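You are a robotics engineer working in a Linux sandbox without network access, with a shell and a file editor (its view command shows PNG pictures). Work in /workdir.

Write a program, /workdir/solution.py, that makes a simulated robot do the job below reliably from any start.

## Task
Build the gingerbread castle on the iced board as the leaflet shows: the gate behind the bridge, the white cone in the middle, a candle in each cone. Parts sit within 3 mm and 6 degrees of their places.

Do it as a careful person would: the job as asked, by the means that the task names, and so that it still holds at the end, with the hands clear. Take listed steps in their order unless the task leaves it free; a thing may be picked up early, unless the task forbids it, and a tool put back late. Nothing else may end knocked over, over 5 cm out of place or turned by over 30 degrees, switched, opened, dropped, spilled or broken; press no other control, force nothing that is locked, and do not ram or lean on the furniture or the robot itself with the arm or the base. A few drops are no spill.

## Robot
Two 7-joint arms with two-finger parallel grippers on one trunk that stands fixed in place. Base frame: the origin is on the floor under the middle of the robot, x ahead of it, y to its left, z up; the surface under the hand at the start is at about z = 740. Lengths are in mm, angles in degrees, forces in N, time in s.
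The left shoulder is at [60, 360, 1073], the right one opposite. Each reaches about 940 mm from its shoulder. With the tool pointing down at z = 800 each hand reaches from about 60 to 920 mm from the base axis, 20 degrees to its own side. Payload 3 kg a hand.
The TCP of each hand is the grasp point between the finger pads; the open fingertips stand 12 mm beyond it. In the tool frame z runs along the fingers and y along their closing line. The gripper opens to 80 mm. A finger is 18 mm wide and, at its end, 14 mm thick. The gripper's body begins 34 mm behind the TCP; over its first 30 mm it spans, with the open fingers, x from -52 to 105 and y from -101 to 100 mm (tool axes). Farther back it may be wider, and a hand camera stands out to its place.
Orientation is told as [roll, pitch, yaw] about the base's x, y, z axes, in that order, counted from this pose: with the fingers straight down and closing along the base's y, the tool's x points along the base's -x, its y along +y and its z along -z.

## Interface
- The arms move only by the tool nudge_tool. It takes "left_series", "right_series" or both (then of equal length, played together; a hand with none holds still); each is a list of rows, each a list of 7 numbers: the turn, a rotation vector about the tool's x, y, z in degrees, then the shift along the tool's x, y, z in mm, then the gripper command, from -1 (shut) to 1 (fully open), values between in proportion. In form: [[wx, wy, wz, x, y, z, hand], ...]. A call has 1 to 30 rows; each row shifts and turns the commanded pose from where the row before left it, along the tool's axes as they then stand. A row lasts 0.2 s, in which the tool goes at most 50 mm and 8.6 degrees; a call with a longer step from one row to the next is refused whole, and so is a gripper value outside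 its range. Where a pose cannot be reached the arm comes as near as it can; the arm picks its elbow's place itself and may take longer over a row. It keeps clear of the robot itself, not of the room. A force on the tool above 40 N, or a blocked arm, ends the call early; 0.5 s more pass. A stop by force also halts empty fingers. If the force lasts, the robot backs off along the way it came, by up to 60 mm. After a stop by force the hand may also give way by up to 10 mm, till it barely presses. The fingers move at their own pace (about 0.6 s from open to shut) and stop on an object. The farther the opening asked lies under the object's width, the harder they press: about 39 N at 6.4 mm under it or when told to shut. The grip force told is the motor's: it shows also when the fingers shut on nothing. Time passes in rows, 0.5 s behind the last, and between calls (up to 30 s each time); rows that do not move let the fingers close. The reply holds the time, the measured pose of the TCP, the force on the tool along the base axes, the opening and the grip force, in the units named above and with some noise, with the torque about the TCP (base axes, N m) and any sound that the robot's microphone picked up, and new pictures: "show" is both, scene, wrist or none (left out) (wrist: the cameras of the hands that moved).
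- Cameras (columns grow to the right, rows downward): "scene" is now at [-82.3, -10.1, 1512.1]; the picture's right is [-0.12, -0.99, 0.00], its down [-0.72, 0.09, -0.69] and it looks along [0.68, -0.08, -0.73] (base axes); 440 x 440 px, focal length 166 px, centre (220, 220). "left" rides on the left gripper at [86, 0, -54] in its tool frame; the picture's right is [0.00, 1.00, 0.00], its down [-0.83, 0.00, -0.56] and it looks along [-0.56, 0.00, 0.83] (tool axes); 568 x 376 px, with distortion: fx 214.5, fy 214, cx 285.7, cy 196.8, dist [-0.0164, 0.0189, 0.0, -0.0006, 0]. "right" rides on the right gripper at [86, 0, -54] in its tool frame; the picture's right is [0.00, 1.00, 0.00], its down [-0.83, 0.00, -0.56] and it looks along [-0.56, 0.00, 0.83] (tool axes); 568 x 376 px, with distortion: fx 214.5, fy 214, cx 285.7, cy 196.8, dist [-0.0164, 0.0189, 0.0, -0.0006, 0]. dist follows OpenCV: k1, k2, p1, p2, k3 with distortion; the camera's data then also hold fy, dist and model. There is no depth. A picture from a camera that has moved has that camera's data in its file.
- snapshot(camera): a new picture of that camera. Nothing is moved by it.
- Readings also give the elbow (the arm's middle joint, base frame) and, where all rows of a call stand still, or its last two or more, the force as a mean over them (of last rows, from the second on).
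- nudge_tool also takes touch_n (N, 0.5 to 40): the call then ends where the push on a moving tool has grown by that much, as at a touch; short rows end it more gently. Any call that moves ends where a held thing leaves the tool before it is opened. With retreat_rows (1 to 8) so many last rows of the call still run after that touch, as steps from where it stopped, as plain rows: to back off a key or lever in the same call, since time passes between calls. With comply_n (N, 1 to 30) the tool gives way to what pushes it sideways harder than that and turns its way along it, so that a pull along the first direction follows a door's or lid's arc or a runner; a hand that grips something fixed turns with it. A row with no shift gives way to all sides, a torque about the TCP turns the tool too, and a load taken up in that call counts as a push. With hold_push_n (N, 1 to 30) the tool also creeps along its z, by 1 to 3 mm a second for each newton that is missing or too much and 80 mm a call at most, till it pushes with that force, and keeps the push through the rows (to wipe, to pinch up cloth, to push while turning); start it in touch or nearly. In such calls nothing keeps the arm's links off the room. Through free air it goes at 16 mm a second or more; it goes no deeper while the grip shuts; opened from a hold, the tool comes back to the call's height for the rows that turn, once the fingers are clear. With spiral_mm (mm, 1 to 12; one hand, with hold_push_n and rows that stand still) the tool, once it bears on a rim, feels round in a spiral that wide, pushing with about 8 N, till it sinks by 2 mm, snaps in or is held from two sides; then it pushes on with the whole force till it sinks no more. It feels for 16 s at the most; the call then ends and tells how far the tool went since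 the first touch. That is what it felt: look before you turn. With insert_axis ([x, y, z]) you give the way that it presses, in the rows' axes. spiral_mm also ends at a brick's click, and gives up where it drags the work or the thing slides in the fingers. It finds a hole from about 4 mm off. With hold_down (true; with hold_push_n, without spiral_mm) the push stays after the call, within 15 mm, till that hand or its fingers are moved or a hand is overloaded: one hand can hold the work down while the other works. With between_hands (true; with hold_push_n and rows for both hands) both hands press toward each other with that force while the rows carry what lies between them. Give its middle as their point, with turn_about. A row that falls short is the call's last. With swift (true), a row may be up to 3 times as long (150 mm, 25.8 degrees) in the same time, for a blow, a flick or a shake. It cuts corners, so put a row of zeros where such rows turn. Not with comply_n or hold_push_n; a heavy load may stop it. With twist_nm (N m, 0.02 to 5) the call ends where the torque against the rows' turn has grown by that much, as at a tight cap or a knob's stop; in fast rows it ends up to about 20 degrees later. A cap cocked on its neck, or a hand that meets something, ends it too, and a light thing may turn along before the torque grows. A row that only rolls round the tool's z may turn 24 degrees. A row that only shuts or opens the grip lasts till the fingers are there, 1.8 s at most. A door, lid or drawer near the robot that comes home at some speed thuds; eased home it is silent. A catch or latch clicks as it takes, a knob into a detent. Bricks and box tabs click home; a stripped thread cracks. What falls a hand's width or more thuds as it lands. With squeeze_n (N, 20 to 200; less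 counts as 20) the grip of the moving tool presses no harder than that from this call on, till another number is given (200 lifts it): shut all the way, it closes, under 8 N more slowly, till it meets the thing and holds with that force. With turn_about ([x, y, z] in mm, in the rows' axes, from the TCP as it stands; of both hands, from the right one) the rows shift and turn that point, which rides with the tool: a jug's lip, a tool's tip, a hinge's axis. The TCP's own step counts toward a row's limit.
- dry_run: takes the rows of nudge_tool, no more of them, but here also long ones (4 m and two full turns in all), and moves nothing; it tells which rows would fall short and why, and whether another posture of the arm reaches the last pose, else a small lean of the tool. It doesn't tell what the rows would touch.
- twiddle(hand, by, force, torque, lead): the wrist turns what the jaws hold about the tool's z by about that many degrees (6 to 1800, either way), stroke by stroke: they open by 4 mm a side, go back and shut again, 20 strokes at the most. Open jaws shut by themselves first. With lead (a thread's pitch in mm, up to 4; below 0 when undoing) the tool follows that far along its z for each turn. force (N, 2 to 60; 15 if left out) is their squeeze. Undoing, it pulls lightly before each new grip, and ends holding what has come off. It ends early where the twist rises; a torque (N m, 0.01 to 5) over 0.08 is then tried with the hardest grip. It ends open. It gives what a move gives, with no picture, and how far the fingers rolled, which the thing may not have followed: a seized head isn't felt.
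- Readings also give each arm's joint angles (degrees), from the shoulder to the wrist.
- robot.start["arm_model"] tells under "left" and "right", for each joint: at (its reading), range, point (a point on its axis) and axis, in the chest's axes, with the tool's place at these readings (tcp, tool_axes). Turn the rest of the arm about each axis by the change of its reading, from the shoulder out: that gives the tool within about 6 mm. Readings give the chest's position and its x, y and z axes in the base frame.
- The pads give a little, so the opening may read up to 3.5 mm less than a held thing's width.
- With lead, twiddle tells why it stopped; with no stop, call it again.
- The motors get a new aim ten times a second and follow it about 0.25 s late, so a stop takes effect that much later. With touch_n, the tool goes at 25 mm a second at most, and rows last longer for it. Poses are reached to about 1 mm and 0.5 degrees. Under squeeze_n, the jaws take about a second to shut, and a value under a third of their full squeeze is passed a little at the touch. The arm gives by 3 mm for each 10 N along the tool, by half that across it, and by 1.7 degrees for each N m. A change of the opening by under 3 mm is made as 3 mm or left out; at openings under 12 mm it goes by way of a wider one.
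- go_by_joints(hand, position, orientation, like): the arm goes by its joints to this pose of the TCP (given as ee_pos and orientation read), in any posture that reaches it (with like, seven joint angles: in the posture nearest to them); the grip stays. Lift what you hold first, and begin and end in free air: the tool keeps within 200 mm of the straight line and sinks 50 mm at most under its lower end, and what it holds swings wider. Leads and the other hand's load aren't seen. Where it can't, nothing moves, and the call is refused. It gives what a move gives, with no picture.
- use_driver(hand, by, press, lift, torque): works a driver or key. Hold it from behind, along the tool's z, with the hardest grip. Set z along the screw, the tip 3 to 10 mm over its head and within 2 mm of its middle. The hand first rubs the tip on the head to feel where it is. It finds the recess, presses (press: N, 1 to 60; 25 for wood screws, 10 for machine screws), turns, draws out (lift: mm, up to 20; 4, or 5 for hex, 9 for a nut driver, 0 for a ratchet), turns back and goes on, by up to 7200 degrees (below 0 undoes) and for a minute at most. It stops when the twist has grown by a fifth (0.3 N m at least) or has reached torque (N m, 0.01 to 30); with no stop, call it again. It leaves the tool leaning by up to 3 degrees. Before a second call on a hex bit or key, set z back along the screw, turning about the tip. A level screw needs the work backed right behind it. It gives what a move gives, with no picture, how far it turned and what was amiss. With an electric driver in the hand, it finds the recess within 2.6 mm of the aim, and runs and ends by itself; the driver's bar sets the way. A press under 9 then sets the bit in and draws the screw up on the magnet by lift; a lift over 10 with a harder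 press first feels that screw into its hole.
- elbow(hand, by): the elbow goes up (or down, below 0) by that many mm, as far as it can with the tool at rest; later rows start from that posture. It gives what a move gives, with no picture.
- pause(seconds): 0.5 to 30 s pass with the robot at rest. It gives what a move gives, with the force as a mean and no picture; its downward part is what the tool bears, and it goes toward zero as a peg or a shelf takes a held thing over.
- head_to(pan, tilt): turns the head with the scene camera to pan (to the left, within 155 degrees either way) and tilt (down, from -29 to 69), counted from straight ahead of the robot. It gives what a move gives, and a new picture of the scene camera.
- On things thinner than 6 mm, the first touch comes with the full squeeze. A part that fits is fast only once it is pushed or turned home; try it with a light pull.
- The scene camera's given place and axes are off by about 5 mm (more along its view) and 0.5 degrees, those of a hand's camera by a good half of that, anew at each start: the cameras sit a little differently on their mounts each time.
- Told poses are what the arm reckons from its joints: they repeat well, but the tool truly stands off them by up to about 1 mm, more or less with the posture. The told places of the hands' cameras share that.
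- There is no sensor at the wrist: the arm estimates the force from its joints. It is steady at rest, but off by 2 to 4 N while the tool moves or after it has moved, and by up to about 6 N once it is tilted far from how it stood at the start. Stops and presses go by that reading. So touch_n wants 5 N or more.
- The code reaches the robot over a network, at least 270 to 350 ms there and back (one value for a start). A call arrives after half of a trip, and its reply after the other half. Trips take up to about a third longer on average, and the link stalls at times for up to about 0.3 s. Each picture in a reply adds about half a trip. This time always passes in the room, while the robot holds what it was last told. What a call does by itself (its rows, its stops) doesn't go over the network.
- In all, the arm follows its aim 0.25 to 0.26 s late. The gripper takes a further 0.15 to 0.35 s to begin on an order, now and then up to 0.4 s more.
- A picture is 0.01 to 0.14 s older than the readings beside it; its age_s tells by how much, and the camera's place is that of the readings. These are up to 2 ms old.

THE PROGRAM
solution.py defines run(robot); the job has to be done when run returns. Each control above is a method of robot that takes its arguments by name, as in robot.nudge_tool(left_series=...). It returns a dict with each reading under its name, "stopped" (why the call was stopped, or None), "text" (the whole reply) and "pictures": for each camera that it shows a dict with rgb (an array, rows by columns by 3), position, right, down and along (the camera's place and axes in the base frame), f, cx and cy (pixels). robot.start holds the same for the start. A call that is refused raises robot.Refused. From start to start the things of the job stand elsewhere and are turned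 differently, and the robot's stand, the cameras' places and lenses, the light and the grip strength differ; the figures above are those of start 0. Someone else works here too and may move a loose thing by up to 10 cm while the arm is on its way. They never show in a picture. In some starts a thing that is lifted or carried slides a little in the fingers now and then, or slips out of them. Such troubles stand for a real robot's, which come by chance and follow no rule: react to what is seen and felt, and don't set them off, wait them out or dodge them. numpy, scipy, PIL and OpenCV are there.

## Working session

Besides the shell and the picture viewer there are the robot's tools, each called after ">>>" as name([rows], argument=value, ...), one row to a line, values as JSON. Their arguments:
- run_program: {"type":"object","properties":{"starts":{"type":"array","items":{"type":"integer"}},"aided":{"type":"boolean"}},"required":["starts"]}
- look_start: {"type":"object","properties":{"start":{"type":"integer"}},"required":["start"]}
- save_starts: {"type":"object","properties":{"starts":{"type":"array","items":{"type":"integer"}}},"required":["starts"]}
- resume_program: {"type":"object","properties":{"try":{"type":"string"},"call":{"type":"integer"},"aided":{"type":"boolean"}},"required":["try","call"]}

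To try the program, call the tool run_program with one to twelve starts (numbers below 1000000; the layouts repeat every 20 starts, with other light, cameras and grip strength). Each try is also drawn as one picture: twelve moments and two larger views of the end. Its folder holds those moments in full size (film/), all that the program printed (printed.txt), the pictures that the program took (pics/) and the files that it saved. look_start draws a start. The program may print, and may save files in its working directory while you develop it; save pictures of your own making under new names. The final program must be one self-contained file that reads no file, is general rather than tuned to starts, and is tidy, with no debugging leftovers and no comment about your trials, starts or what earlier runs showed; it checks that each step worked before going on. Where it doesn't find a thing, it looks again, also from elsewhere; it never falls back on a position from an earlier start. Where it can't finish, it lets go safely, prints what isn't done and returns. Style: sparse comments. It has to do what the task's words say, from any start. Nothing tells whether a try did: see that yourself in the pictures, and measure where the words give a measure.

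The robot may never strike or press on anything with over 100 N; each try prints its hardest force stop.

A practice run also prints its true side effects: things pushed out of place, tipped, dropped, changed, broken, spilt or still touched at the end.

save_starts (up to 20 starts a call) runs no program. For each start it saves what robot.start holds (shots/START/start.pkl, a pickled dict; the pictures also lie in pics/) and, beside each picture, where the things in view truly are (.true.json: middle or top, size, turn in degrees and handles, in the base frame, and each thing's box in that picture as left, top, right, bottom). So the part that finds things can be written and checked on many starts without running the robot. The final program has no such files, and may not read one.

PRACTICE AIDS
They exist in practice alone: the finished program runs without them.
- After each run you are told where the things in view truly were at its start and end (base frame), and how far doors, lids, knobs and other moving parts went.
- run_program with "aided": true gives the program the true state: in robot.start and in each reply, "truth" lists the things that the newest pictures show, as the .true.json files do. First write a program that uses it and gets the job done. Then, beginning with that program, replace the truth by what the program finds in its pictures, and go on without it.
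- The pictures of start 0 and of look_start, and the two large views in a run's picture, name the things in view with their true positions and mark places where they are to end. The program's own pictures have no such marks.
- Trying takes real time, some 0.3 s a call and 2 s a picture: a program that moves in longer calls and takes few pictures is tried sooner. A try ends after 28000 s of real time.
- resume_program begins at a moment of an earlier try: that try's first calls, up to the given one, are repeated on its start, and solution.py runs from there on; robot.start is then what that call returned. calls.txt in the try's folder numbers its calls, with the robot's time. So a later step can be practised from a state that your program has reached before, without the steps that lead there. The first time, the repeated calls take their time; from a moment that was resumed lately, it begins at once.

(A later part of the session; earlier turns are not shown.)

View /workdir/dev/m.png

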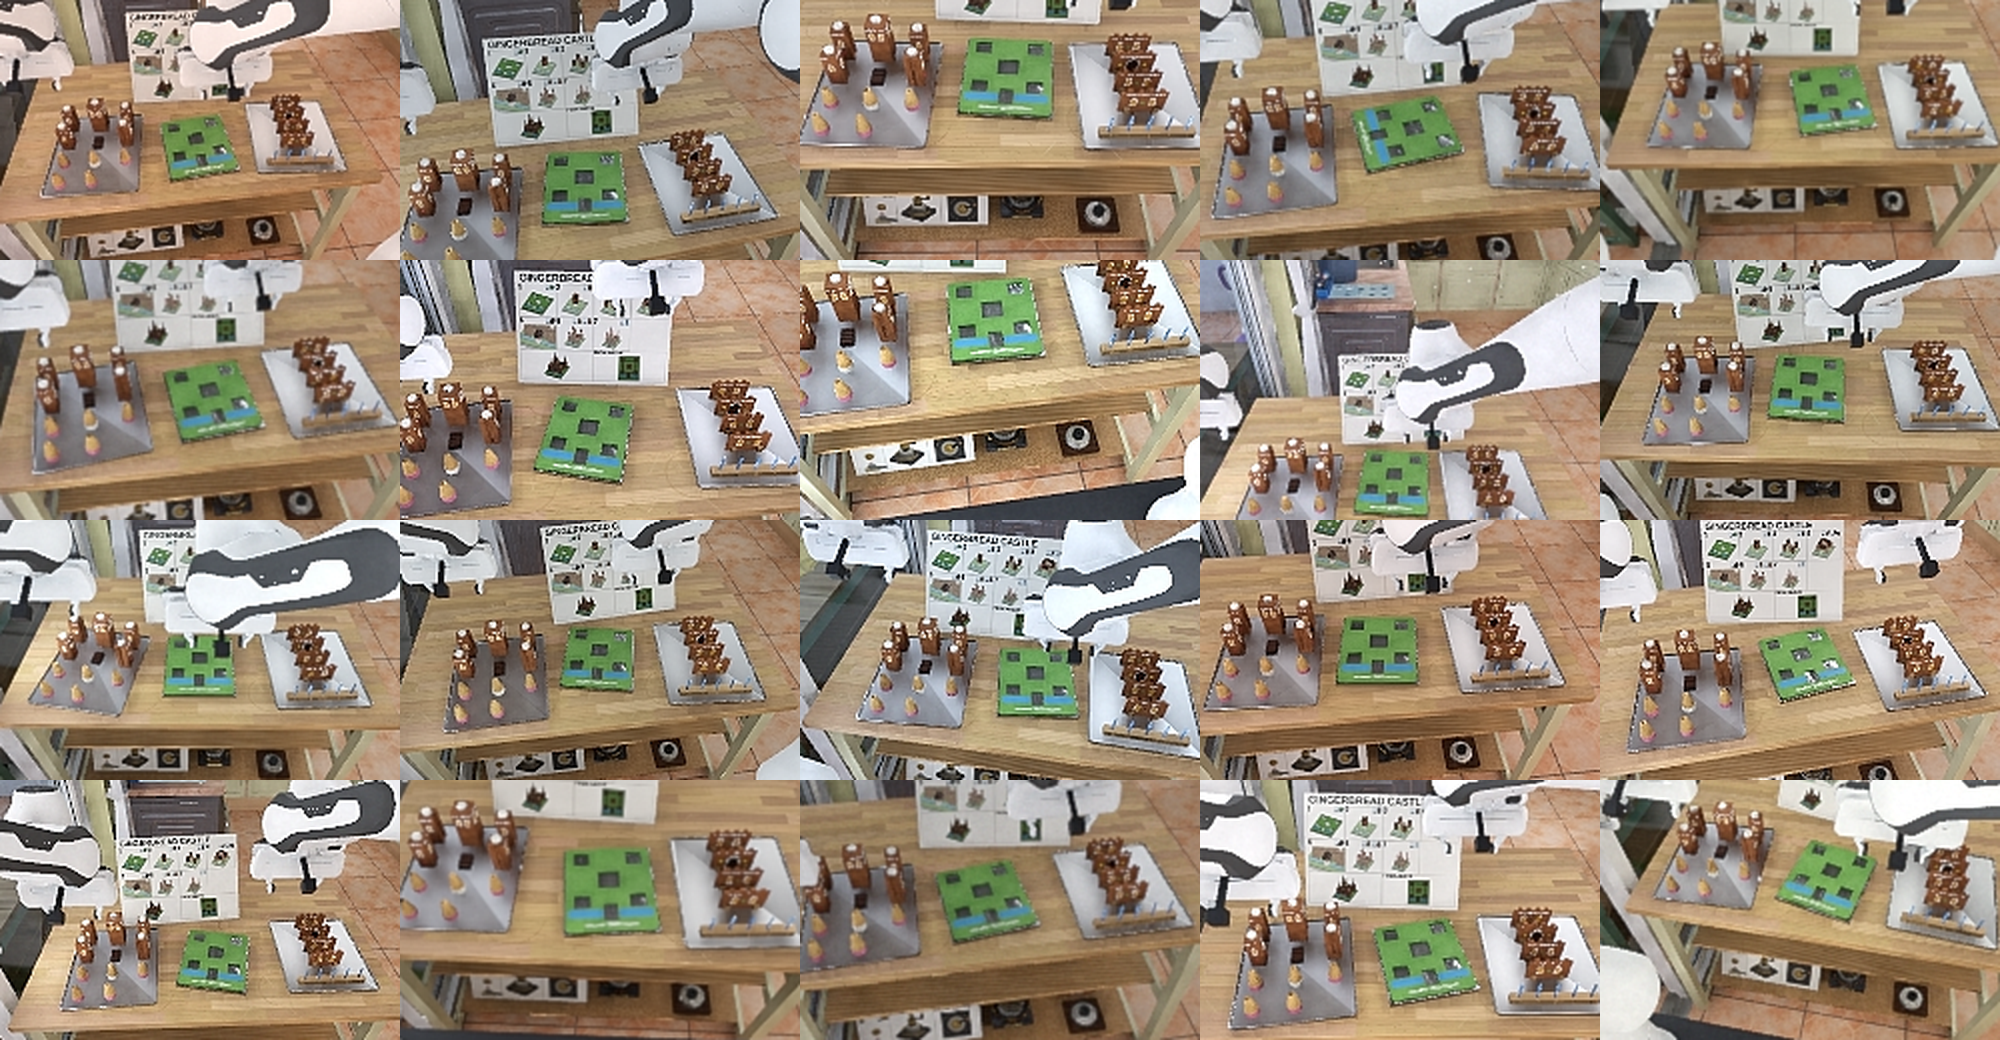

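```bash
cd /workdir; cat > dev/lib0.py <<'E'
import numpy as np, pickle, cv2
from scipy.spatial.transform import Rotation as Rot
R0 = np.diag([-1., 1., -1.])
def rot(rpy): return Rot.from_euler('xyz', rpy, degrees=True).as_matrix() @ R0
class Bot:
    def __init__(s, robot):
        s.r = robot; s.last = robot.start; s.grip = {'left': 1., 'right': 1.}; s.n = 0; s.log=[]
    def pose(s, h):
        return np.array(s.last[h + '_ee_pos'], float), rot(s.last[h + '_orientation'])
    def rows(s, h, way, mm=45., deg=8.):
        p, R = s.pose(h); out = []
        for q, Q in way:
            q = np.array(q, float)
            w = Rot.from_matrix(R.T @ Q).as_rotvec()
            n = max(1, int(np.ceil(max(np.linalg.norm(q - p) / mm, np.degrees(np.linalg.norm(w)) / deg))))
            d = (q - p) / n
            for i in range(n):
                out.append([*np.degrees(w / n), *(R.T @ d), s.grip[h]])
                R = R @ Rot.from_rotvec(w / n).as_matrix()
            p = q
        return [[float(x) for x in r] for r in out]
    def go(s, h, p, rpy, mm=45., deg=8., **kw):
        rows = s.rows(h, [(p, rot(rpy))], mm, deg)
        for i in range(0, len(rows), 30):
            s.last = s.r.nudge_tool(**{h + '_series': rows[i:i + 30]}, **kw)
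        print('go', h, np.round(p, 1), np.round(rpy, 1), '->', s.last[h + '_ee_pos'], s.last[h + '_orientation'], s.last['stopped'], s.last[h+'_ft_force'], s.last['clock'])
        return s.last
    def hand(s, h, mm, **kw):
        s.grip[h] = mm / 40. - 1
        s.last = s.r.nudge_tool(**{h + '_series': [[0, 0, 0, 0, 0, 0, s.grip[h]]]}, **kw)
        print('hand', h, mm, s.last[h + '_opening'], s.last[h + '_grip_force'], s.last['clock'])
    def snap(s, c, name=''):
        r = s.r.snapshot(camera=c)
        s.log.append((name, c, r))
        pickle.dump(s.log, open('log.pkl', 'wb'))
        return r
E
cat > dev/e1.py <<'E'
def run(robot):
    b = Bot(robot)
    print(robot.start['truth'])
    b.go('right', [620, -86, 1000], [0, -15, 0]); r = b.snap('right', 'leaflet')
    print({k: v for k, v in r.items() if k != 'pictures'})
    b.go('right', [760, -86, 1050], [0, 0, 0]); b.snap('right', 'leaflet')
    b.go('right', [620, -86, 870], [0, 0, 0]); b.snap('right', 'board')
    b.go('right', [650, -86, 870], [0, 20, 0]); b.snap('right', 'board')
    b.go('right', [650, -86, 950], [0, 0, 0])
    b.go('right', [500, -370, 900], [0, 0, 0]); b.snap('right', 'panels')
    b.go('right', [480, -370, 830], [0, 0, 0]); b.snap('right', 'candles')
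    b.go('right', [480, -370, 900], [0, 0, 0])
    b.go('right', [640, -370, 900], [0, 0, 90]); b.snap('right', 'panels side')
    b.go('right', [640, -440, 860], [0, 0, 90]); b.snap('right', 'panels side')
    b.go('left', [660, 220, 920], [0, 0, 0]); b.snap('left', 'towers')
    b.go('left', [540, 220, 850], [0, 0, 0]); b.snap('left', 'cones')
    b.go('left', [540, 220, 920], [0, 0, 0])
    b.go('left', [690, 150, 900], [0, 0, 90]); b.snap('left', 'towers side')
    b.go('left', [690, 290, 900], [0, 0, -90]); b.snap('left', 'towers side')
E
cat dev/lib0.py dev/e1.py > solution.py
```

```text
(no output)
```

>>> run_program(starts=[0], aided=true)

```text
start 0: the program ran to its end; ended at 40 s after 27 calls; force stops 0; side effects: none; picture: runs/003_start0/film.png
truly, at the start (base frame, mm): iced cake board middle [608.0, -86.0, 749.0], turned -85.0 degrees; big gingerbread tower middle [736.0, 219.0, 800.0], turned -93.0 degrees; grooved gingerbread tower middle [740.0, 309.0, 790.0], turned -93.0 degrees; grooved gingerbread tower middle [732.0, 129.0, 790.0], turned -93.0 degrees; grooved gingerbread tower middle [660.0, 312.0, 790.0], turned -3.0 degrees; grooved gingerbread tower middle [652.0, 133.0, 790.0], turned 87.0 degrees; gingerbread gate panel middle [685.0, -400.0, 777.0], turned -95.0 degrees; gingerbread window panel middle [743.0, -406.0, 777.0], turned -95.0 degrees; gingerbread window panel middle [628.0, -395.0, 777.0], turned -95.0 degrees; gingerbread window panel middle [570.0, -390.0, 777.0], turned -95.0 degrees; pink wafer cone middle [583.0, 316.0, 769.0], turned -93.0 degrees; birthday candle middle [512.0, -304.0, 772.0], turned -95.0 degrees; pink wafer cone middle [575.0, 136.0, 769.0], turned -93.0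 degrees; birthday candle middle [508.0, -344.0, 772.0], turned -95.0 degrees; pink wafer cone middle [510.0, 319.0, 769.0], turned -93.0 degrees; birthday candle middle [504.0, -384.0, 772.0], turned -95.0 degrees
truly, at the end (base frame, mm): iced cake board middle [608.0, -86.0, 749.0], turned -85.0 degrees; big gingerbread tower middle [736.0, 219.0, 800.0], turned -93.0 degrees; grooved gingerbread tower middle [740.0, 309.0, 790.0], turned -93.0 degrees; grooved gingerbread tower middle [732.0, 129.0, 790.0], turned -93.0 degrees; grooved gingerbread tower middle [660.0, 312.0, 790.0], turned -3.0 degrees; grooved gingerbread tower middle [652.0, 133.0, 790.0], turned 87.0 degrees; gingerbread gate panel middle [685.0, -400.0, 777.0], turned -95.0 degrees; gingerbread window panel middle [743.0, -406.0, 777.0], turned -95.0 degrees; gingerbread window panel middle [628.0, -395.0, 777.0], turned -95.0 degrees; gingerbread window panel middle [570.0, -390.0, 777.0], turned -95.0 degrees; pink wafer cone middle [583.0, 316.0, 769.0], turned -93.0 degrees; pink wafer cone middle [575.0, 136.0, 769.0], turned -93.0 degrees; birthday candle middle [508.0, -344.0, 772.0], turned -95.0 degrees; pink wafer cone middle [510.0, 319.0, 769.0], turned -93.0 degrees; birthday candle middle [504.0, -384.0, 772.0], turned -95.0 degrees; pink wafer cone middle [506.0, 229.0, 769.0], turned -93.0 degrees
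lt': 0, 'foot_top_z': [744.0, 810.0]}, {'name': 'gingerbread window panel', 'centre': [570.0, -390.0, 777.0], 'size': [99.0, 6.0, 66.0], 'yaw': -95.0, 'tilt': 0, 'foot_top_z': [744.0, 810.0]}, {'name': 'pink wafer cone', 'centre': [583.0, 316.0, 769.0], 'size': [32.0, 32.0, 50.0], 'yaw': -93.0, 'tilt': 0, 'foot_top_z': [744.0, 794.0]}, {'name': 'pink wafer cone', 'centre': [575.0, 136.0, 769.0], 'size': [32.0, 32.0, 50.0], 'yaw': -93.0, 'tilt': 0, 'foot_top_z': [744.0, 794.0]}, {'name': 'pink wafer cone', 'centre': [510.0, 319.0, 769.0], 'size': [32.0, 32.0, 50.0], 'yaw': -93.0, 'tilt': 0, 'foot_top_z': [744.0, 794.0]}, {'name': 'pink wafer cone', 'centre': [506.0, 229.0, 769.0], 'size': [32.0, 32.0, 50.0], 'yaw': -93.0, 'tilt': 0, 'foot_top_z': [744.0, 794.0]}, {'name': 'white wafer cone', 'centre': [579.0, 226.0, 769.0], 'size': [32.0, 32.0, 50.0], 'yaw': -93.0, 'tilt': 0, 'foot_top_z': [744.0, 794.0]}, {'name': 'chocolate bridge', 'centre': [656.0, 222.0, 752.0], 'size': [30.0, 44.0, 17.0], 'yaw': -93.0, 'tilt': 0, 'foot_top_z': [744.0, 761.0]}]}
go right [ 760  -86 1050] [0 0 0] -> [760.0, -85.3, 1049.7] [-0.1, 0.2, 0.2] None [1.0, 0.4, 0.9] 4.3
go right [620 -86 870] [0 0 0] -> [620.4, -85.7, 868.8] [-0.1, -0.1, 0.1] None [0.2, 1.0, 0.8] 7.9
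go right [650 -86 870] [ 0 20  0] -> [650.4, -85.4, 870.7] [0.1, 19.9, -0.1] None [0.6, 0.2, -0.2] 9.8
go right [650 -86 950] [0 0 0] -> [650.0, -86.2, 948.8] [-0.1, 0.1, 0.1] None [0.4, 0.9, -1.3] 11.8
go right [ 500 -370  900] [0 0 0] -> [499.2, -370.2, 899.8] [0.3, -0.2, -0.2] None [0.2, 1.4, 0.0] 14.2
go right [ 480 -370  830] [0 0 0] -> [480.3, -369.8, 830.4] [-0.3, 0.0, 0.3] None [0.8, -0.1, 0.0] 15.9
go right [ 480 -370  900] [0 0 0] -> [479.5, -370.2, 899.8] [0.2, -0.1, -0.2] None [0.4, 0.8, -1.8] 17.6
go right [ 640 -370  900] [ 0  0 90] -> [640.4, -370.2, 899.4] [0.2, 0.2, 90.3] None [0.4, 1.4, 0.2] 20.9
go right [ 640 -440  860] [ 0  0 90] -> [640.5, -439.9, 859.7] [0.1, -0.4, 89.8] None [0.7, 1.6, 0.3] 22.6
go left [660 220 920] [0 0 0] -> [659.8, 220.5, 920.5] [0.0, 0.0, 0.0] None [-0.6, 0.0, 0.1] 25.4
go left [540 220 850] [0 0 0] -> [540.7, 219.7, 850.2] [0.0, 0.0, 0.0] None [-0.8, 1.2, 0.6] 28.4
go left [540 220 920] [0 0 0] -> [539.8, 219.4, 919.8] [0.0, 0.0, 0.0] None [0.1, 0.0, -0.3] 30.4
go left [690 150 900] [ 0  0 90] -> [689.9, 149.7, 900.6] [0.2, 0.1, 90.0] None [-1.5, 0.2, -1.0] 33.5
go left [690 290 900] [  0   0 -90] -> [690.3, 290.4, 900.5] [0.2, 0.0, -90.4] None [-0.6, -1.1, 0.2] 39.5
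```

```bash
cd /workdir; ls -R runs/003_start0 | head -80; head -c 3000 runs/003_start0/printed.txt | tail -c 200; sed -n 2,3p runs/003_start0/printed.txt | cut -c1-1500; cat runs/003_start0/calls.txt | head -5 | cut -c1-400
```

```text
runs/003_start0:
calls.txt
film
film.png
log.pkl
pics
printed.txt
solution.py

runs/003_start0/film:
00_0s.png
01_8s.png
02_8s.png
03_14s.png
04_21s.png
05_21s.png
06_28s.png
07_28s.png
08_34s.png
09_40s.png
10_40s.png
11_40s.png

runs/003_start0/pics:
000_left.json
000_left.png
000_right.json
000_right.png
000_scene.json
000_scene.png
002_right.json
002_right.png
004_right.json
004_right.png
007_right.json
007_right.png
009_right.json
009_right.png
013_right.json
013_right.png
015_right.json
015_right.png
019_right.json
019_right.png
021_right.json
021_right.png
023_left.json
023_left.png
026_left.json
026_left.png
030_left.json
030_left.png
033_left.json
033_left.png
0, 113.0], 'yaw': -93.0, 'tilt': 0, 'foot_top_z': [744.0, 857.0]}, {'name': 'grooved gingerbread tower', 'centre': [740.0, 309.0, 790.0], 'size': [36.0, 36.0, 93.0], 'yaw': -93.0, 'tilt': 0, 'foot_topgo right [ 620  -86 1000] [  0 -15   0] -> [619.9, -86.6, 1000.6] [0.1, -14.9, -0.2] None [-0.3, 1.3, 0.0] 2.1
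{'stopped': None, 'text': 'taken', 'taken': '', 'truth': [{'name': 'iced cake board', 'centre': [608.0, -86.0, 749.0], 'size': [208.0, 244.0, 18.0], 'yaw': -85.0, 'tilt': 0, 'foot_top_z': [740.0, 758.0]}, {'name': 'big gingerbread tower', 'centre': [736.0, 219.0, 800.0], 'size': [48.0, 48.0, 113.0], 'yaw': -93.0, 'tilt': 0, 'foot_top_z': [744.0, 857.0]}, {'name': 'grooved gingerbread tower', 'centre': [740.0, 309.0, 790.0], 'size': [36.0, 36.0, 93.0], 'yaw': -93.0, 'tilt': 0, 'foot_top_z': [744.0, 837.0]}, {'name': 'grooved gingerbread tower', 'centre': [732.0, 129.0, 790.0], 'size': [36.0, 36.0, 93.0], 'yaw': -93.0, 'tilt': 0, 'foot_top_z': [744.0, 837.0]}, {'name': 'grooved gingerbread tower', 'centre': [660.0, 312.0, 790.0], 'size': [36.0, 36.0, 93.0], 'yaw': -3.0, 'tilt': 0, 'foot_top_z': [744.0, 837.0]}, {'name': 'grooved gingerbread tower', 'centre': [652.0, 133.0, 790.0], 'size': [36.0, 36.0, 93.0], 'yaw': 87.0, 'tilt': 0, 'foot_top_z': [744.0, 837.0]}, {'name': 'gingerbread gate panel', 'centre': [685.0, -400.0, 777.0], 'size': [99.0, 6.0, 66.0], 'yaw': -95.0, 'tilt': 0, 'foot_top_z': [744.0, 810.0]}, {'name': 'gingerbread window panel', 'centre': [743.0, -406.0, 777.0], 'size': [99.0, 6.0, 66.0], 'yaw': -95.0, 'tilt': 0, 'foot_top_z': [744.0, 810.0]}, {'name': 'gingerbread window panel', 'centre': [628.0, -395.0, 777.0], 'size': [99.0, 6.0, 66.0], 'yaw': -95.0, 'tilt': 0, 'foot_top_z': [744.0, 810.0]}, {'name': 'gingerbread window panel', 'centre': [570.0, -390.0, 77
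1 2.1 s nudge_tool
2 2.4 s snapshot
3 4.3 s nudge_tool
4 4.7 s snapshot
5 7.9 s nudge_tool
```

```bash
cd /workdir; cat > dev/v.py <<'E'
import sys
from PIL import Image
# usage: v.py out scale cols [--rot] [--crop l,t,r,b] files...
a=sys.argv[1:]; out=a[0]; sc=float(a[1]); cols=int(a[2]); a=a[3:]
rot=False; crop=None
while a[0].startswith('--'):
    if a[0]=='--rot': rot=True; a=a[1:]
    elif a[0]=='--crop': crop=tuple(map(int,a[1].split(','))); a=a[2:]
ims=[]
for f in a:
    im=Image.open(f).convert('RGB')
    if crop: im=im.crop(crop)
    if rot: im=im.rotate(180)
    ims.append(im.resize((int(im.width*sc),int(im.height*sc)),Image.BICUBIC))
w=max(i.width for i in ims);h=max(i.height for i in ims)
W=Image.new('RGB',(w*cols,h*((len(ims)+cols-1)//cols)))
for k,i in enumerate(ims): W.paste(i,(k%cols*w,k//cols*h))
W.save(out)
E
P=runs/003_start0/pics; python3 dev/v.py dev/a.png 1.7 2 --rot $P/002_right.png $P/004_right.png $P/007_right.png $P/009_right.png
```

```text
(no output)
```

View /workdir/dev/a.png

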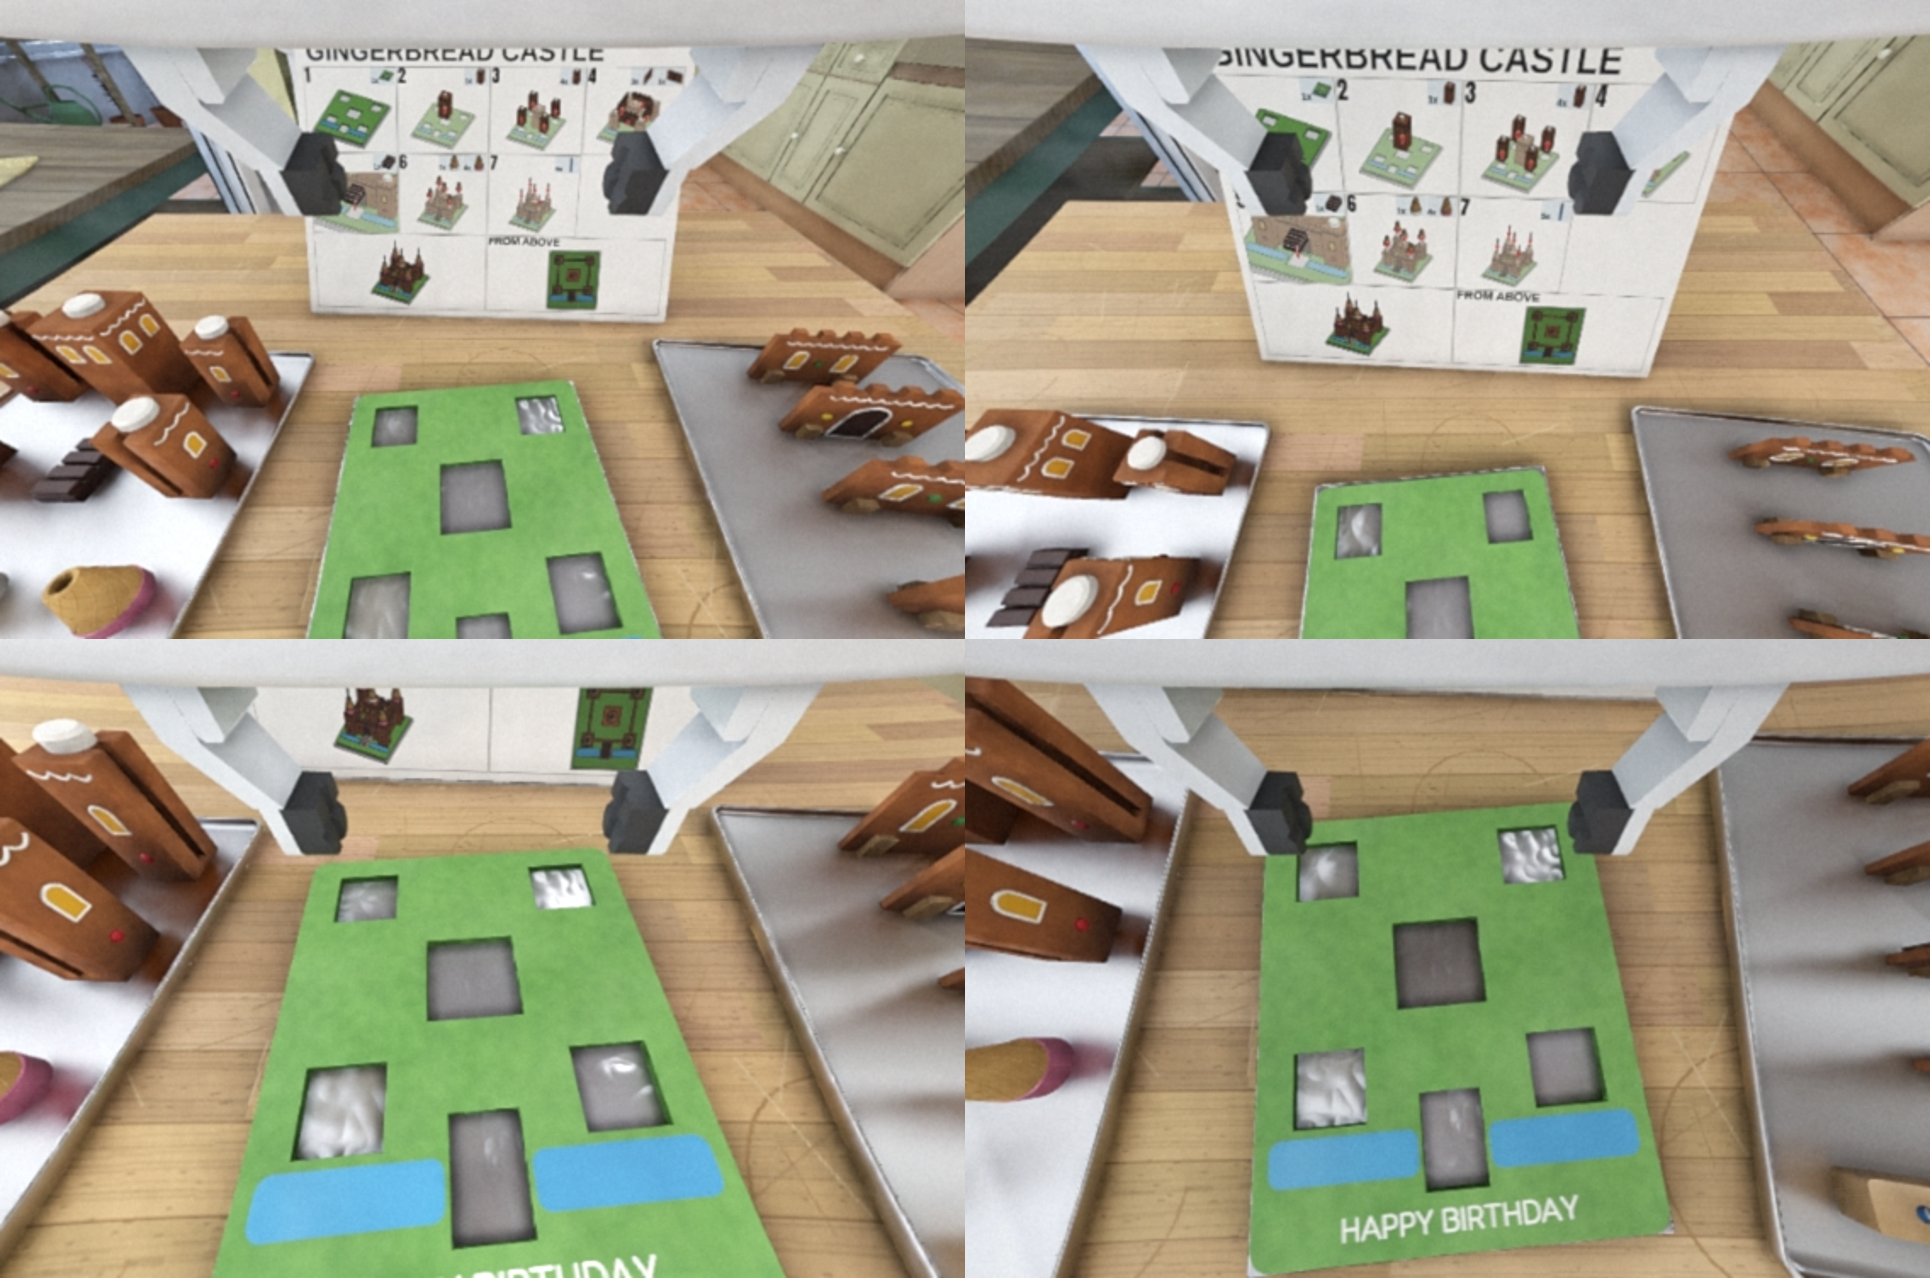

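```bash
cd /workdir; P=runs/003_start0/pics; python3 dev/v.py dev/a.png 1.7 2 --rot $P/013_right.png $P/015_right.png $P/019_right.png $P/021_right.png;  python3 dev/v.py dev/b.png 1.7 2 --rot $P/023_left.png $P/026_left.png $P/030_left.png $P/033_left.png
```

```text
(no output)
```

View /workdir/dev/a.png

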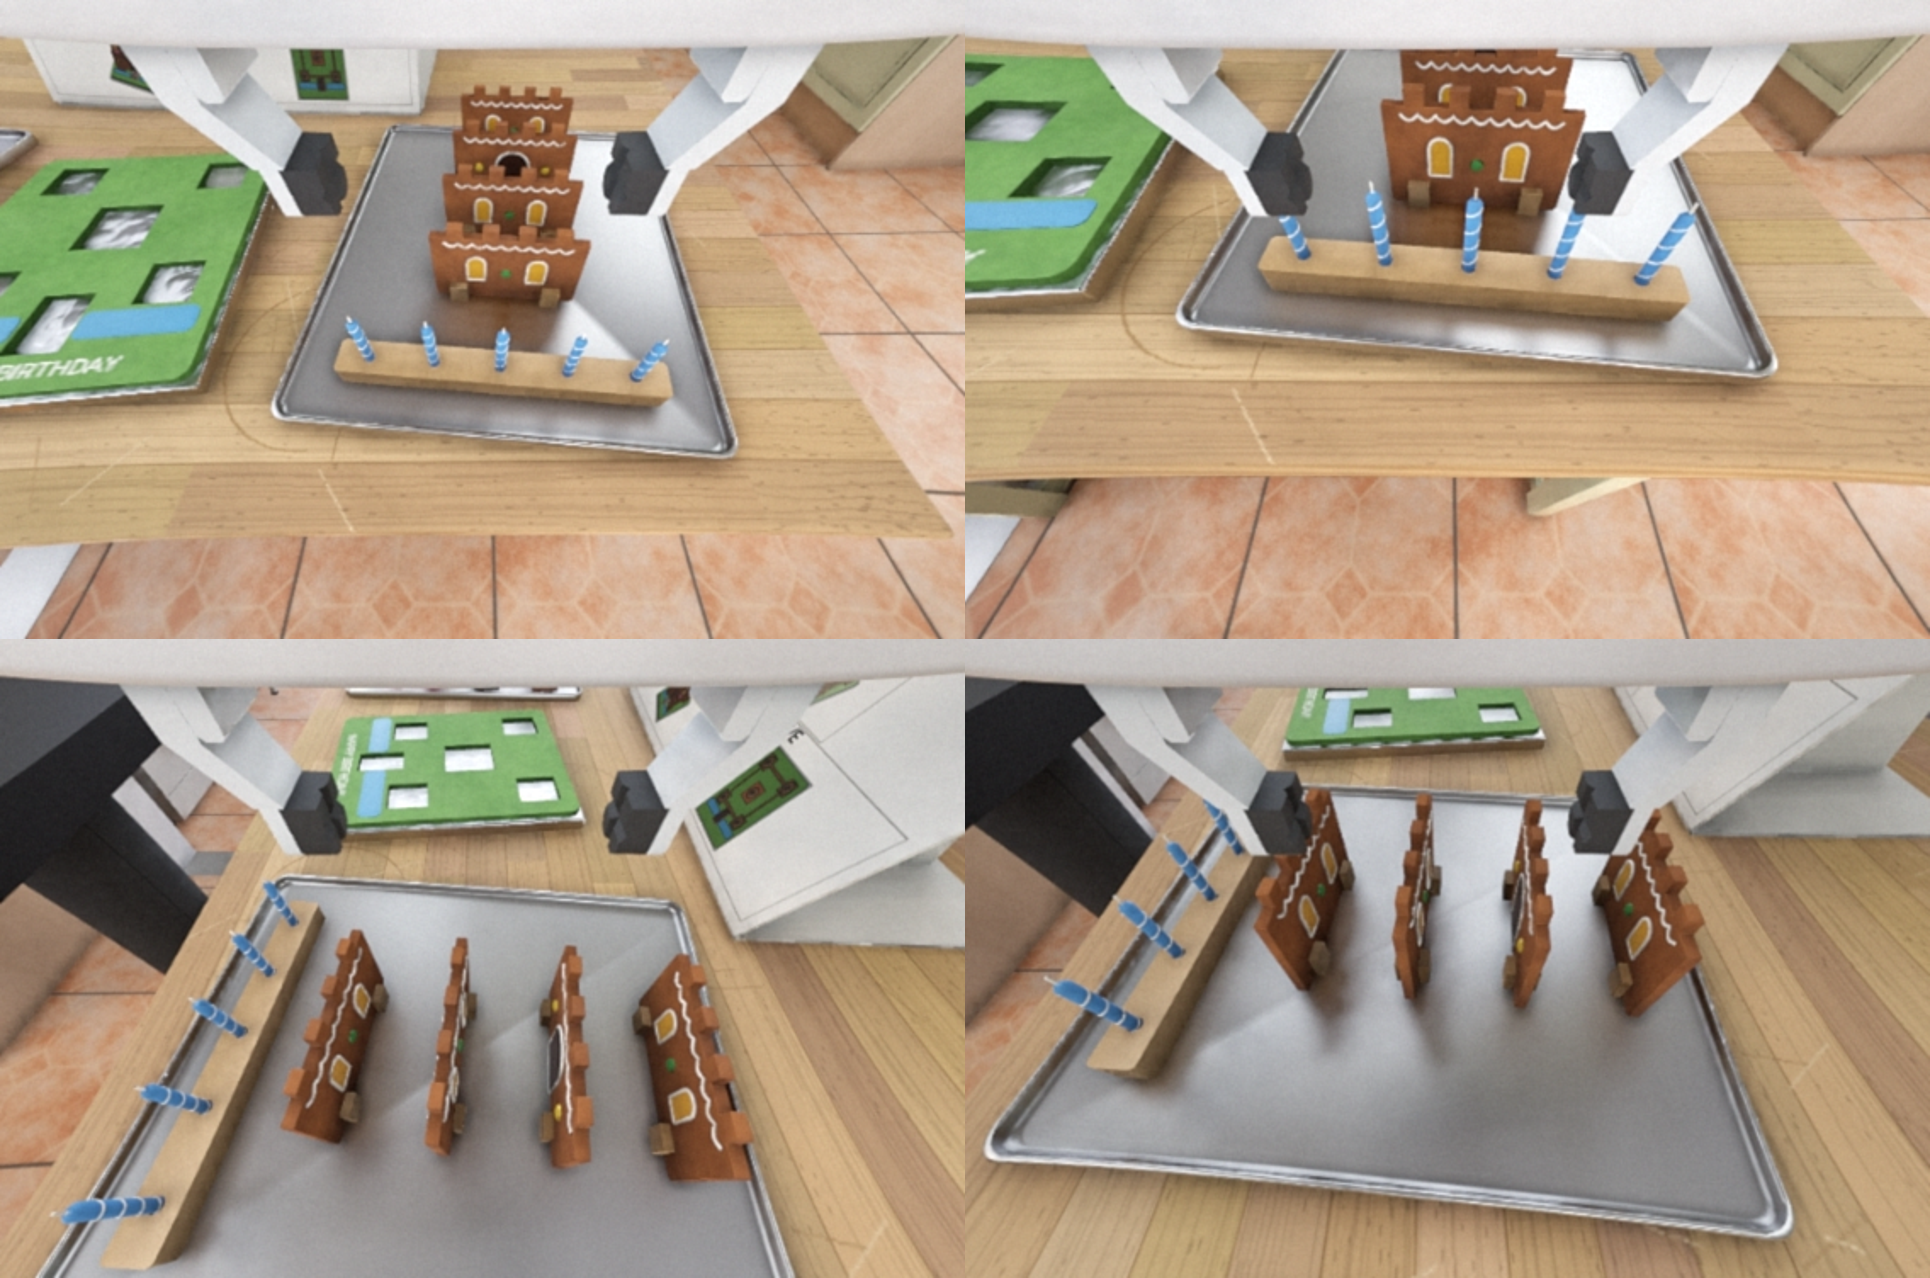

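View /workdir/dev/b.png

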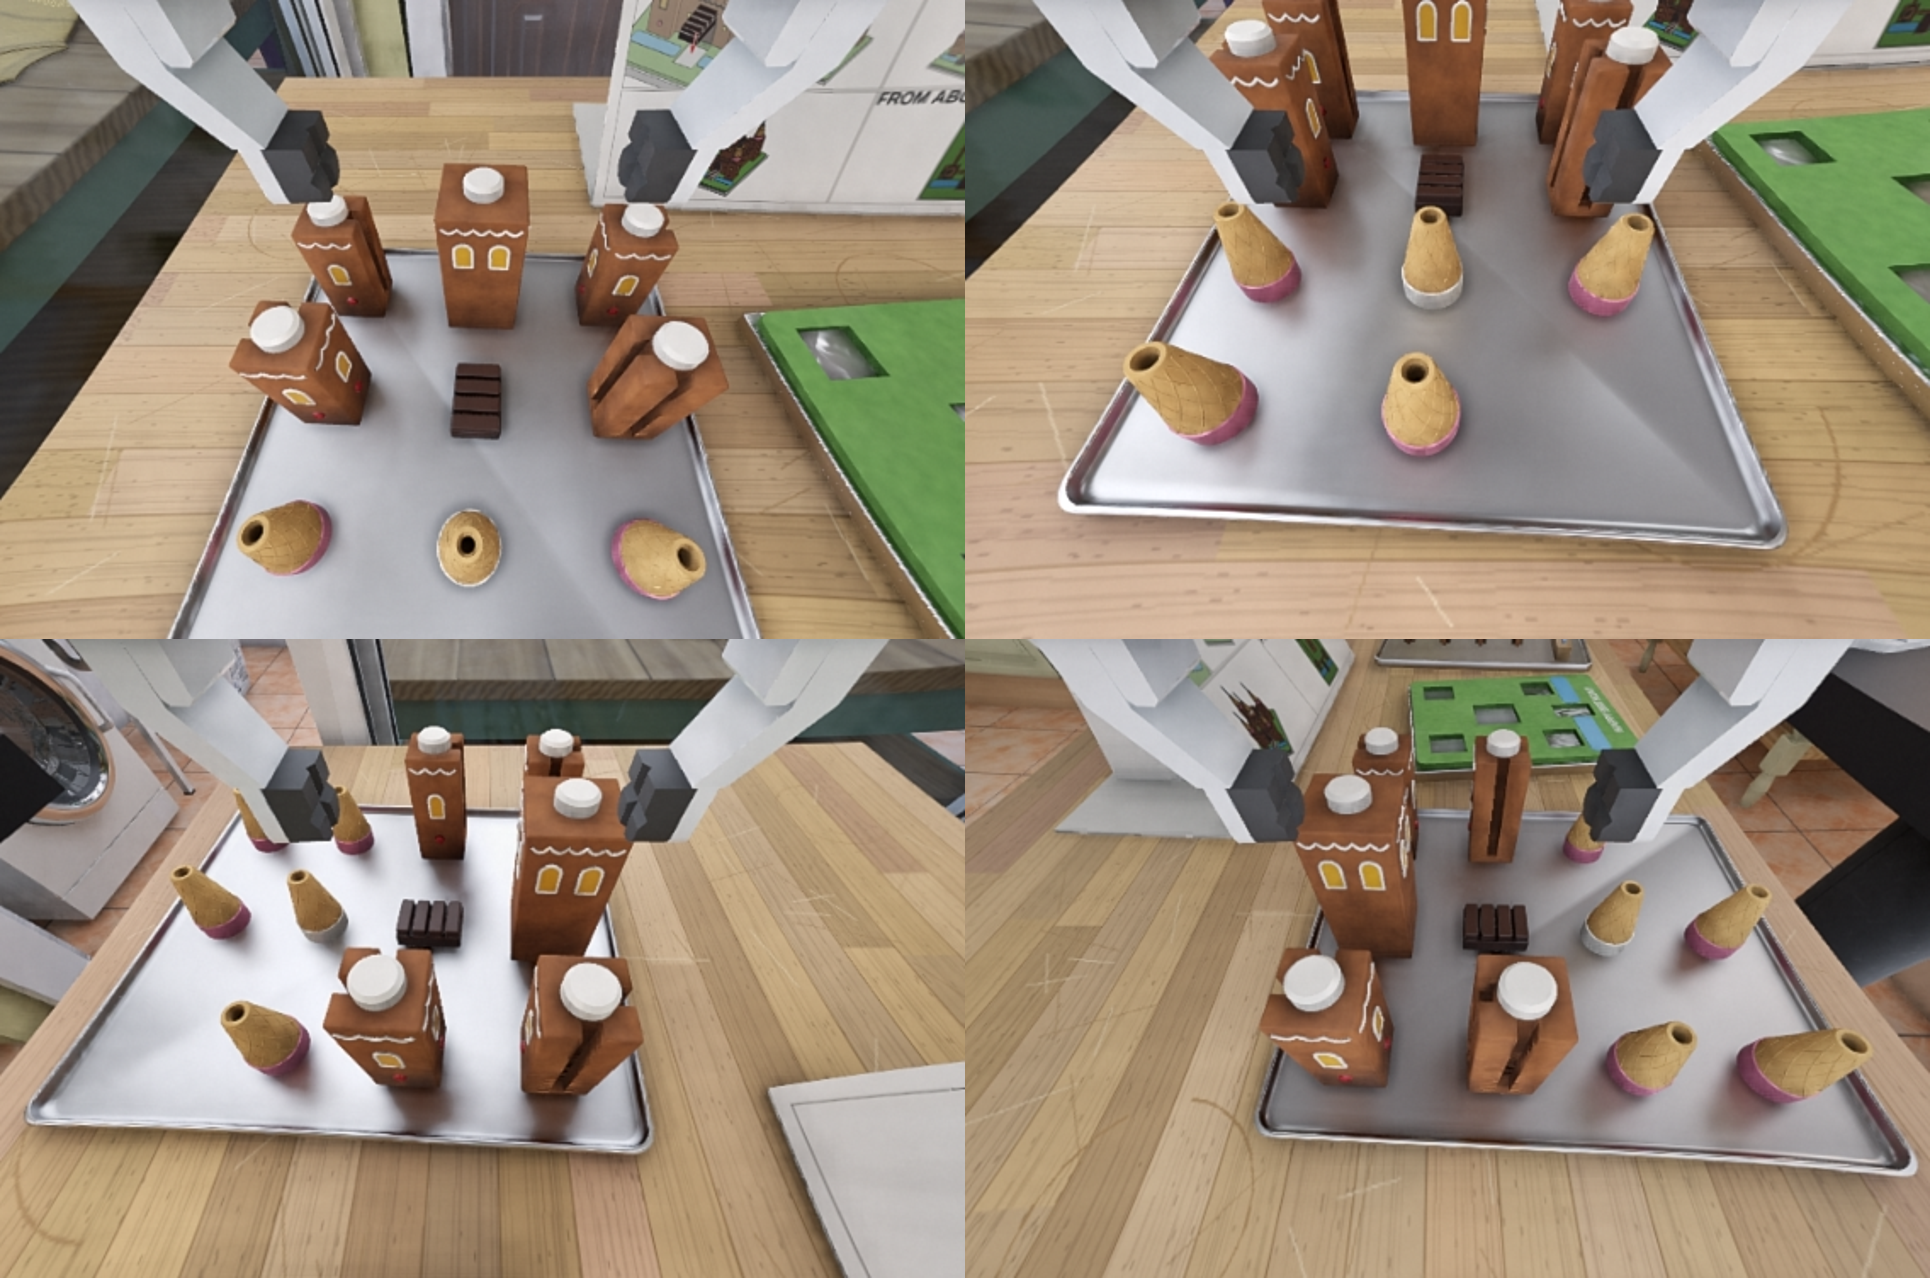

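```bash
cd /workdir; python3 -c "
from PIL import Image
import glob
for f in sorted(glob.glob('runs/003_start0/film/*'))[:2]+['runs/003_start0/film.png']: print(f, Image.open(f).size)
"
cat > dev/cam.py <<'E'
import numpy as np, cv2, json, pickle
from PIL import Image
class Cam:
    def __init__(s,p,rgb=None):
        s.rgb=p.get('rgb',rgb); s.t=np.array(p['position'],float)
        R=np.array([p['right'],p['down'],p['along']],float); u,_,v=np.linalg.svd(R); s.R=u@v
        s.K=np.array([[p['f'],0,p['cx']],[0,p.get('fy',p['f']),p['cy']],[0,0,1.]]); s.d=np.array(p.get('dist',[0]*5),float)
    def proj(s,P):
        X=(np.atleast_2d(P)-s.t)@s.R.T
        return cv2.projectPoints(X,np.zeros(3),np.zeros(3),s.K,s.d)[0][:,0]
    def ray(s,uv):
        n=cv2.undistortPoints(np.atleast_2d(uv).astype(float)[:,None],s.K,s.d)[:,0]
        d=np.c_[n,np.ones(len(n))]@s.R
        return d/np.linalg.norm(d,axis=1)[:,None]
    def hit(s,uv,z):
        d=s.ray(uv); return s.t+d*((z-s.t[2])/d[:,2])[:,None]
def load(f): return Cam(json.load(open(f+'.json')),np.array(Image.open(f+'.png').convert('RGB')))
def tri(obs):
    A=np.zeros((3,3));b=np.zeros(3)
    for c,uv in obs:
        d=c.ray(uv)[0];M=np.eye(3)-np.outer(d,d);A+=M;b+=M@c.t
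    return np.linalg.solve(A,b)
E
cd dev; python3 - <<'E'
from cam import *
P='../runs/003_start0/pics/'
a=load(P+'002_right');b=load(P+'004_right')
f=lambda x,y:(567-x/1.7,375-y/1.7)
for p,q in [((312,313),(1260-965,360)),((665,321),(1648-965,377)),((488,236),(1456-965,288)),((488,65),(1460-965,77))]:
    print(tri([(a,f(*p)),(b,f(*q))]))
import pickle
for s in range(8):
    st=pickle.load(open(f'../shots/{s}/start.pkl','rb'))
    for c in ['left','right']:
        p=st['pictures'][c]; print(s,c,p['f'],p['fy'],p['cx'],p['cy'],p['dist'],p['rgb'].shape,np.round(p['position']-np.array(st[c+'_ee_pos']),1),p['along'],p['right'])
E
```

```text
runs/003_start0/film/00_0s.png (640, 400)
runs/003_start0/film/01_8s.png (640, 400)
runs/003_start0/film.png (1280, 1000)
[845.44148528 114.04416065 735.240043  ]
[ 825.73599443 -304.36732535  739.34505584]
[885.73414312 -99.17551761 816.51322365]
[975.55126668 -98.74842759 969.65339738]
0 left 214.5 214.0 285.7 196.8 [-0.0164  0.0189  0.     -0.0006  0.    ] (376, 568, 3) [-86.7   0.3  53.8] [ 5.609e-01 -1.000e-04 -8.280e-01] [-1.1e-03  1.0e+00 -8.0e-04]
0 right 214.5 214.0 285.7 196.8 [-0.0164  0.0189  0.     -0.0006  0.    ] (376, 568, 3) [-86.2  -1.5  54.8] [ 0.5605  0.0011 -0.8282] [-2.7e-03  1.0e+00 -5.0e-04]
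1 left 214.5 214.0 285.7 196.8 [-0.0164  0.0189  0.     -0.0006  0.    ] (376, 568, 3) [-87.1   0.5  53.1] [ 5.611e-01 -1.000e-04 -8.277e-01] [-9.e-04  1.e+00 -7.e-04]
1 right 214.5 214.0 285.7 196.8 [-0.0164  0.0189  0.     -0.0006  0.    ] (376, 568, 3) [-86.3  -1.1  54.6] [ 5.616e-01  2.000e-04 -8.274e-01] [-7.e-04  1.e+00 -3.e-04]
2 left 214.5 214.0 285.7 196.8 [-0.0164  0.0189  0.     -0.0006  0.    ] (376, 568, 3) [-86.6   0.7  53.5] [ 5.622e-01 -4.000e-04 -8.270e-01] [8.e-04 1.e+00 0.e+00]
2 right 214.5 214.0 285.7 196.8 [-0.0164  0.0189  0.     -0.0006  0.    ] (376, 568, 3) [-86.7  -0.8  55. ] [ 5.609e-01 -3.000e-04 -8.279e-01] [-3.e-04  1.e+00 -6.e-04]
3 left 214.5 214.0 285.7 196.8 [-0.0164  0.0189  0.     -0.0006  0.    ] (376, 568, 3) [-86.5   0.3  53.9] [ 0.5627  0.001  -0.8267] [0.0024 1.     0.0029]
3 right 214.5 214.0 285.7 196.8 [-0.0164  0.0189  0.     -0.0006  0.    ] (376, 568, 3) [-86.   -0.8  54.6] [ 5.624e-01  4.000e-04 -8.268e-01] [0.0011 1.     0.0012]
4 left 214.5 214.0 285.7 196.8 [-0.0164  0.0189  0.     -0.0006  0.    ] (376, 568, 3) [-86.8  -0.2  53.7] [ 5.612e-01  1.000e-04 -8.277e-01] [4.e-04 1.e+00 3.e-04]
4 right 214.5 214.0 285.7 196.8 [-0.0164  0.0189  0.     -0.0006  0.    ] (376, 568, 3) [-85.7  -0.4  54.6] [ 5.605e-01  3.000e-04 -8.281e-01] [9.e-04 1.e+00 1.e-03]
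5 left 214.5 214.0 285.7 196.8 [-0.0164  0.0189  0.     -0.0006  0.    ] (376, 568, 3) [-86.7   0.6  53.8] [ 5.628e-01  4.000e-04 -8.266e-01] [8.0e-04 1.0e+00 1.1e-03]
5 right 214.5 214.0 285.7 196.8 [-0.0164  0.0189  0.     -0.0006  0.    ] (376, 568, 3) [-86.   -1.1  55. ] [ 5.625e-01  6.000e-04 -8.268e-01] [2.e-04 1.e+00 9.e-04]
6 left 214.5 214.0 285.7 196.8 [-0.0164  0.0189  0.     -0.0006  0.    ] (376, 568, 3) [-86.3  -1.1  53.3] [ 5.648e-01  4.000e-04 -8.253e-01] [-9.e-04  1.e+00 -2.e-04]
6 right 214.5 214.0 285.7 196.8 [-0.0164  0.0189  0.     -0.0006  0.    ] (376, 568, 3) [-85.6   1.   54.7] [ 5.624e-01 -3.000e-04 -8.269e-01] [ 2.e-04  1.e+00 -1.e-04]
7 left 214.5 214.0 285.7 196.8 [-0.0164  0.0189  0.     -0.0006  0.    ] (376, 568, 3) [-86.8  -0.3  53.7] [ 5.625e-01 -7.000e-04 -8.268e-01] [-4.0e-04  1.0e+00 -1.1e-03]
7 right 214.5 214.0 285.7 196.8 [-0.0164  0.0189  0.     -0.0006  0.    ] (376, 568, 3) [-85.1  -0.3  54.7] [ 0.5621 -0.0023 -0.827 ] [ 0.0018  1.     -0.0015]
```

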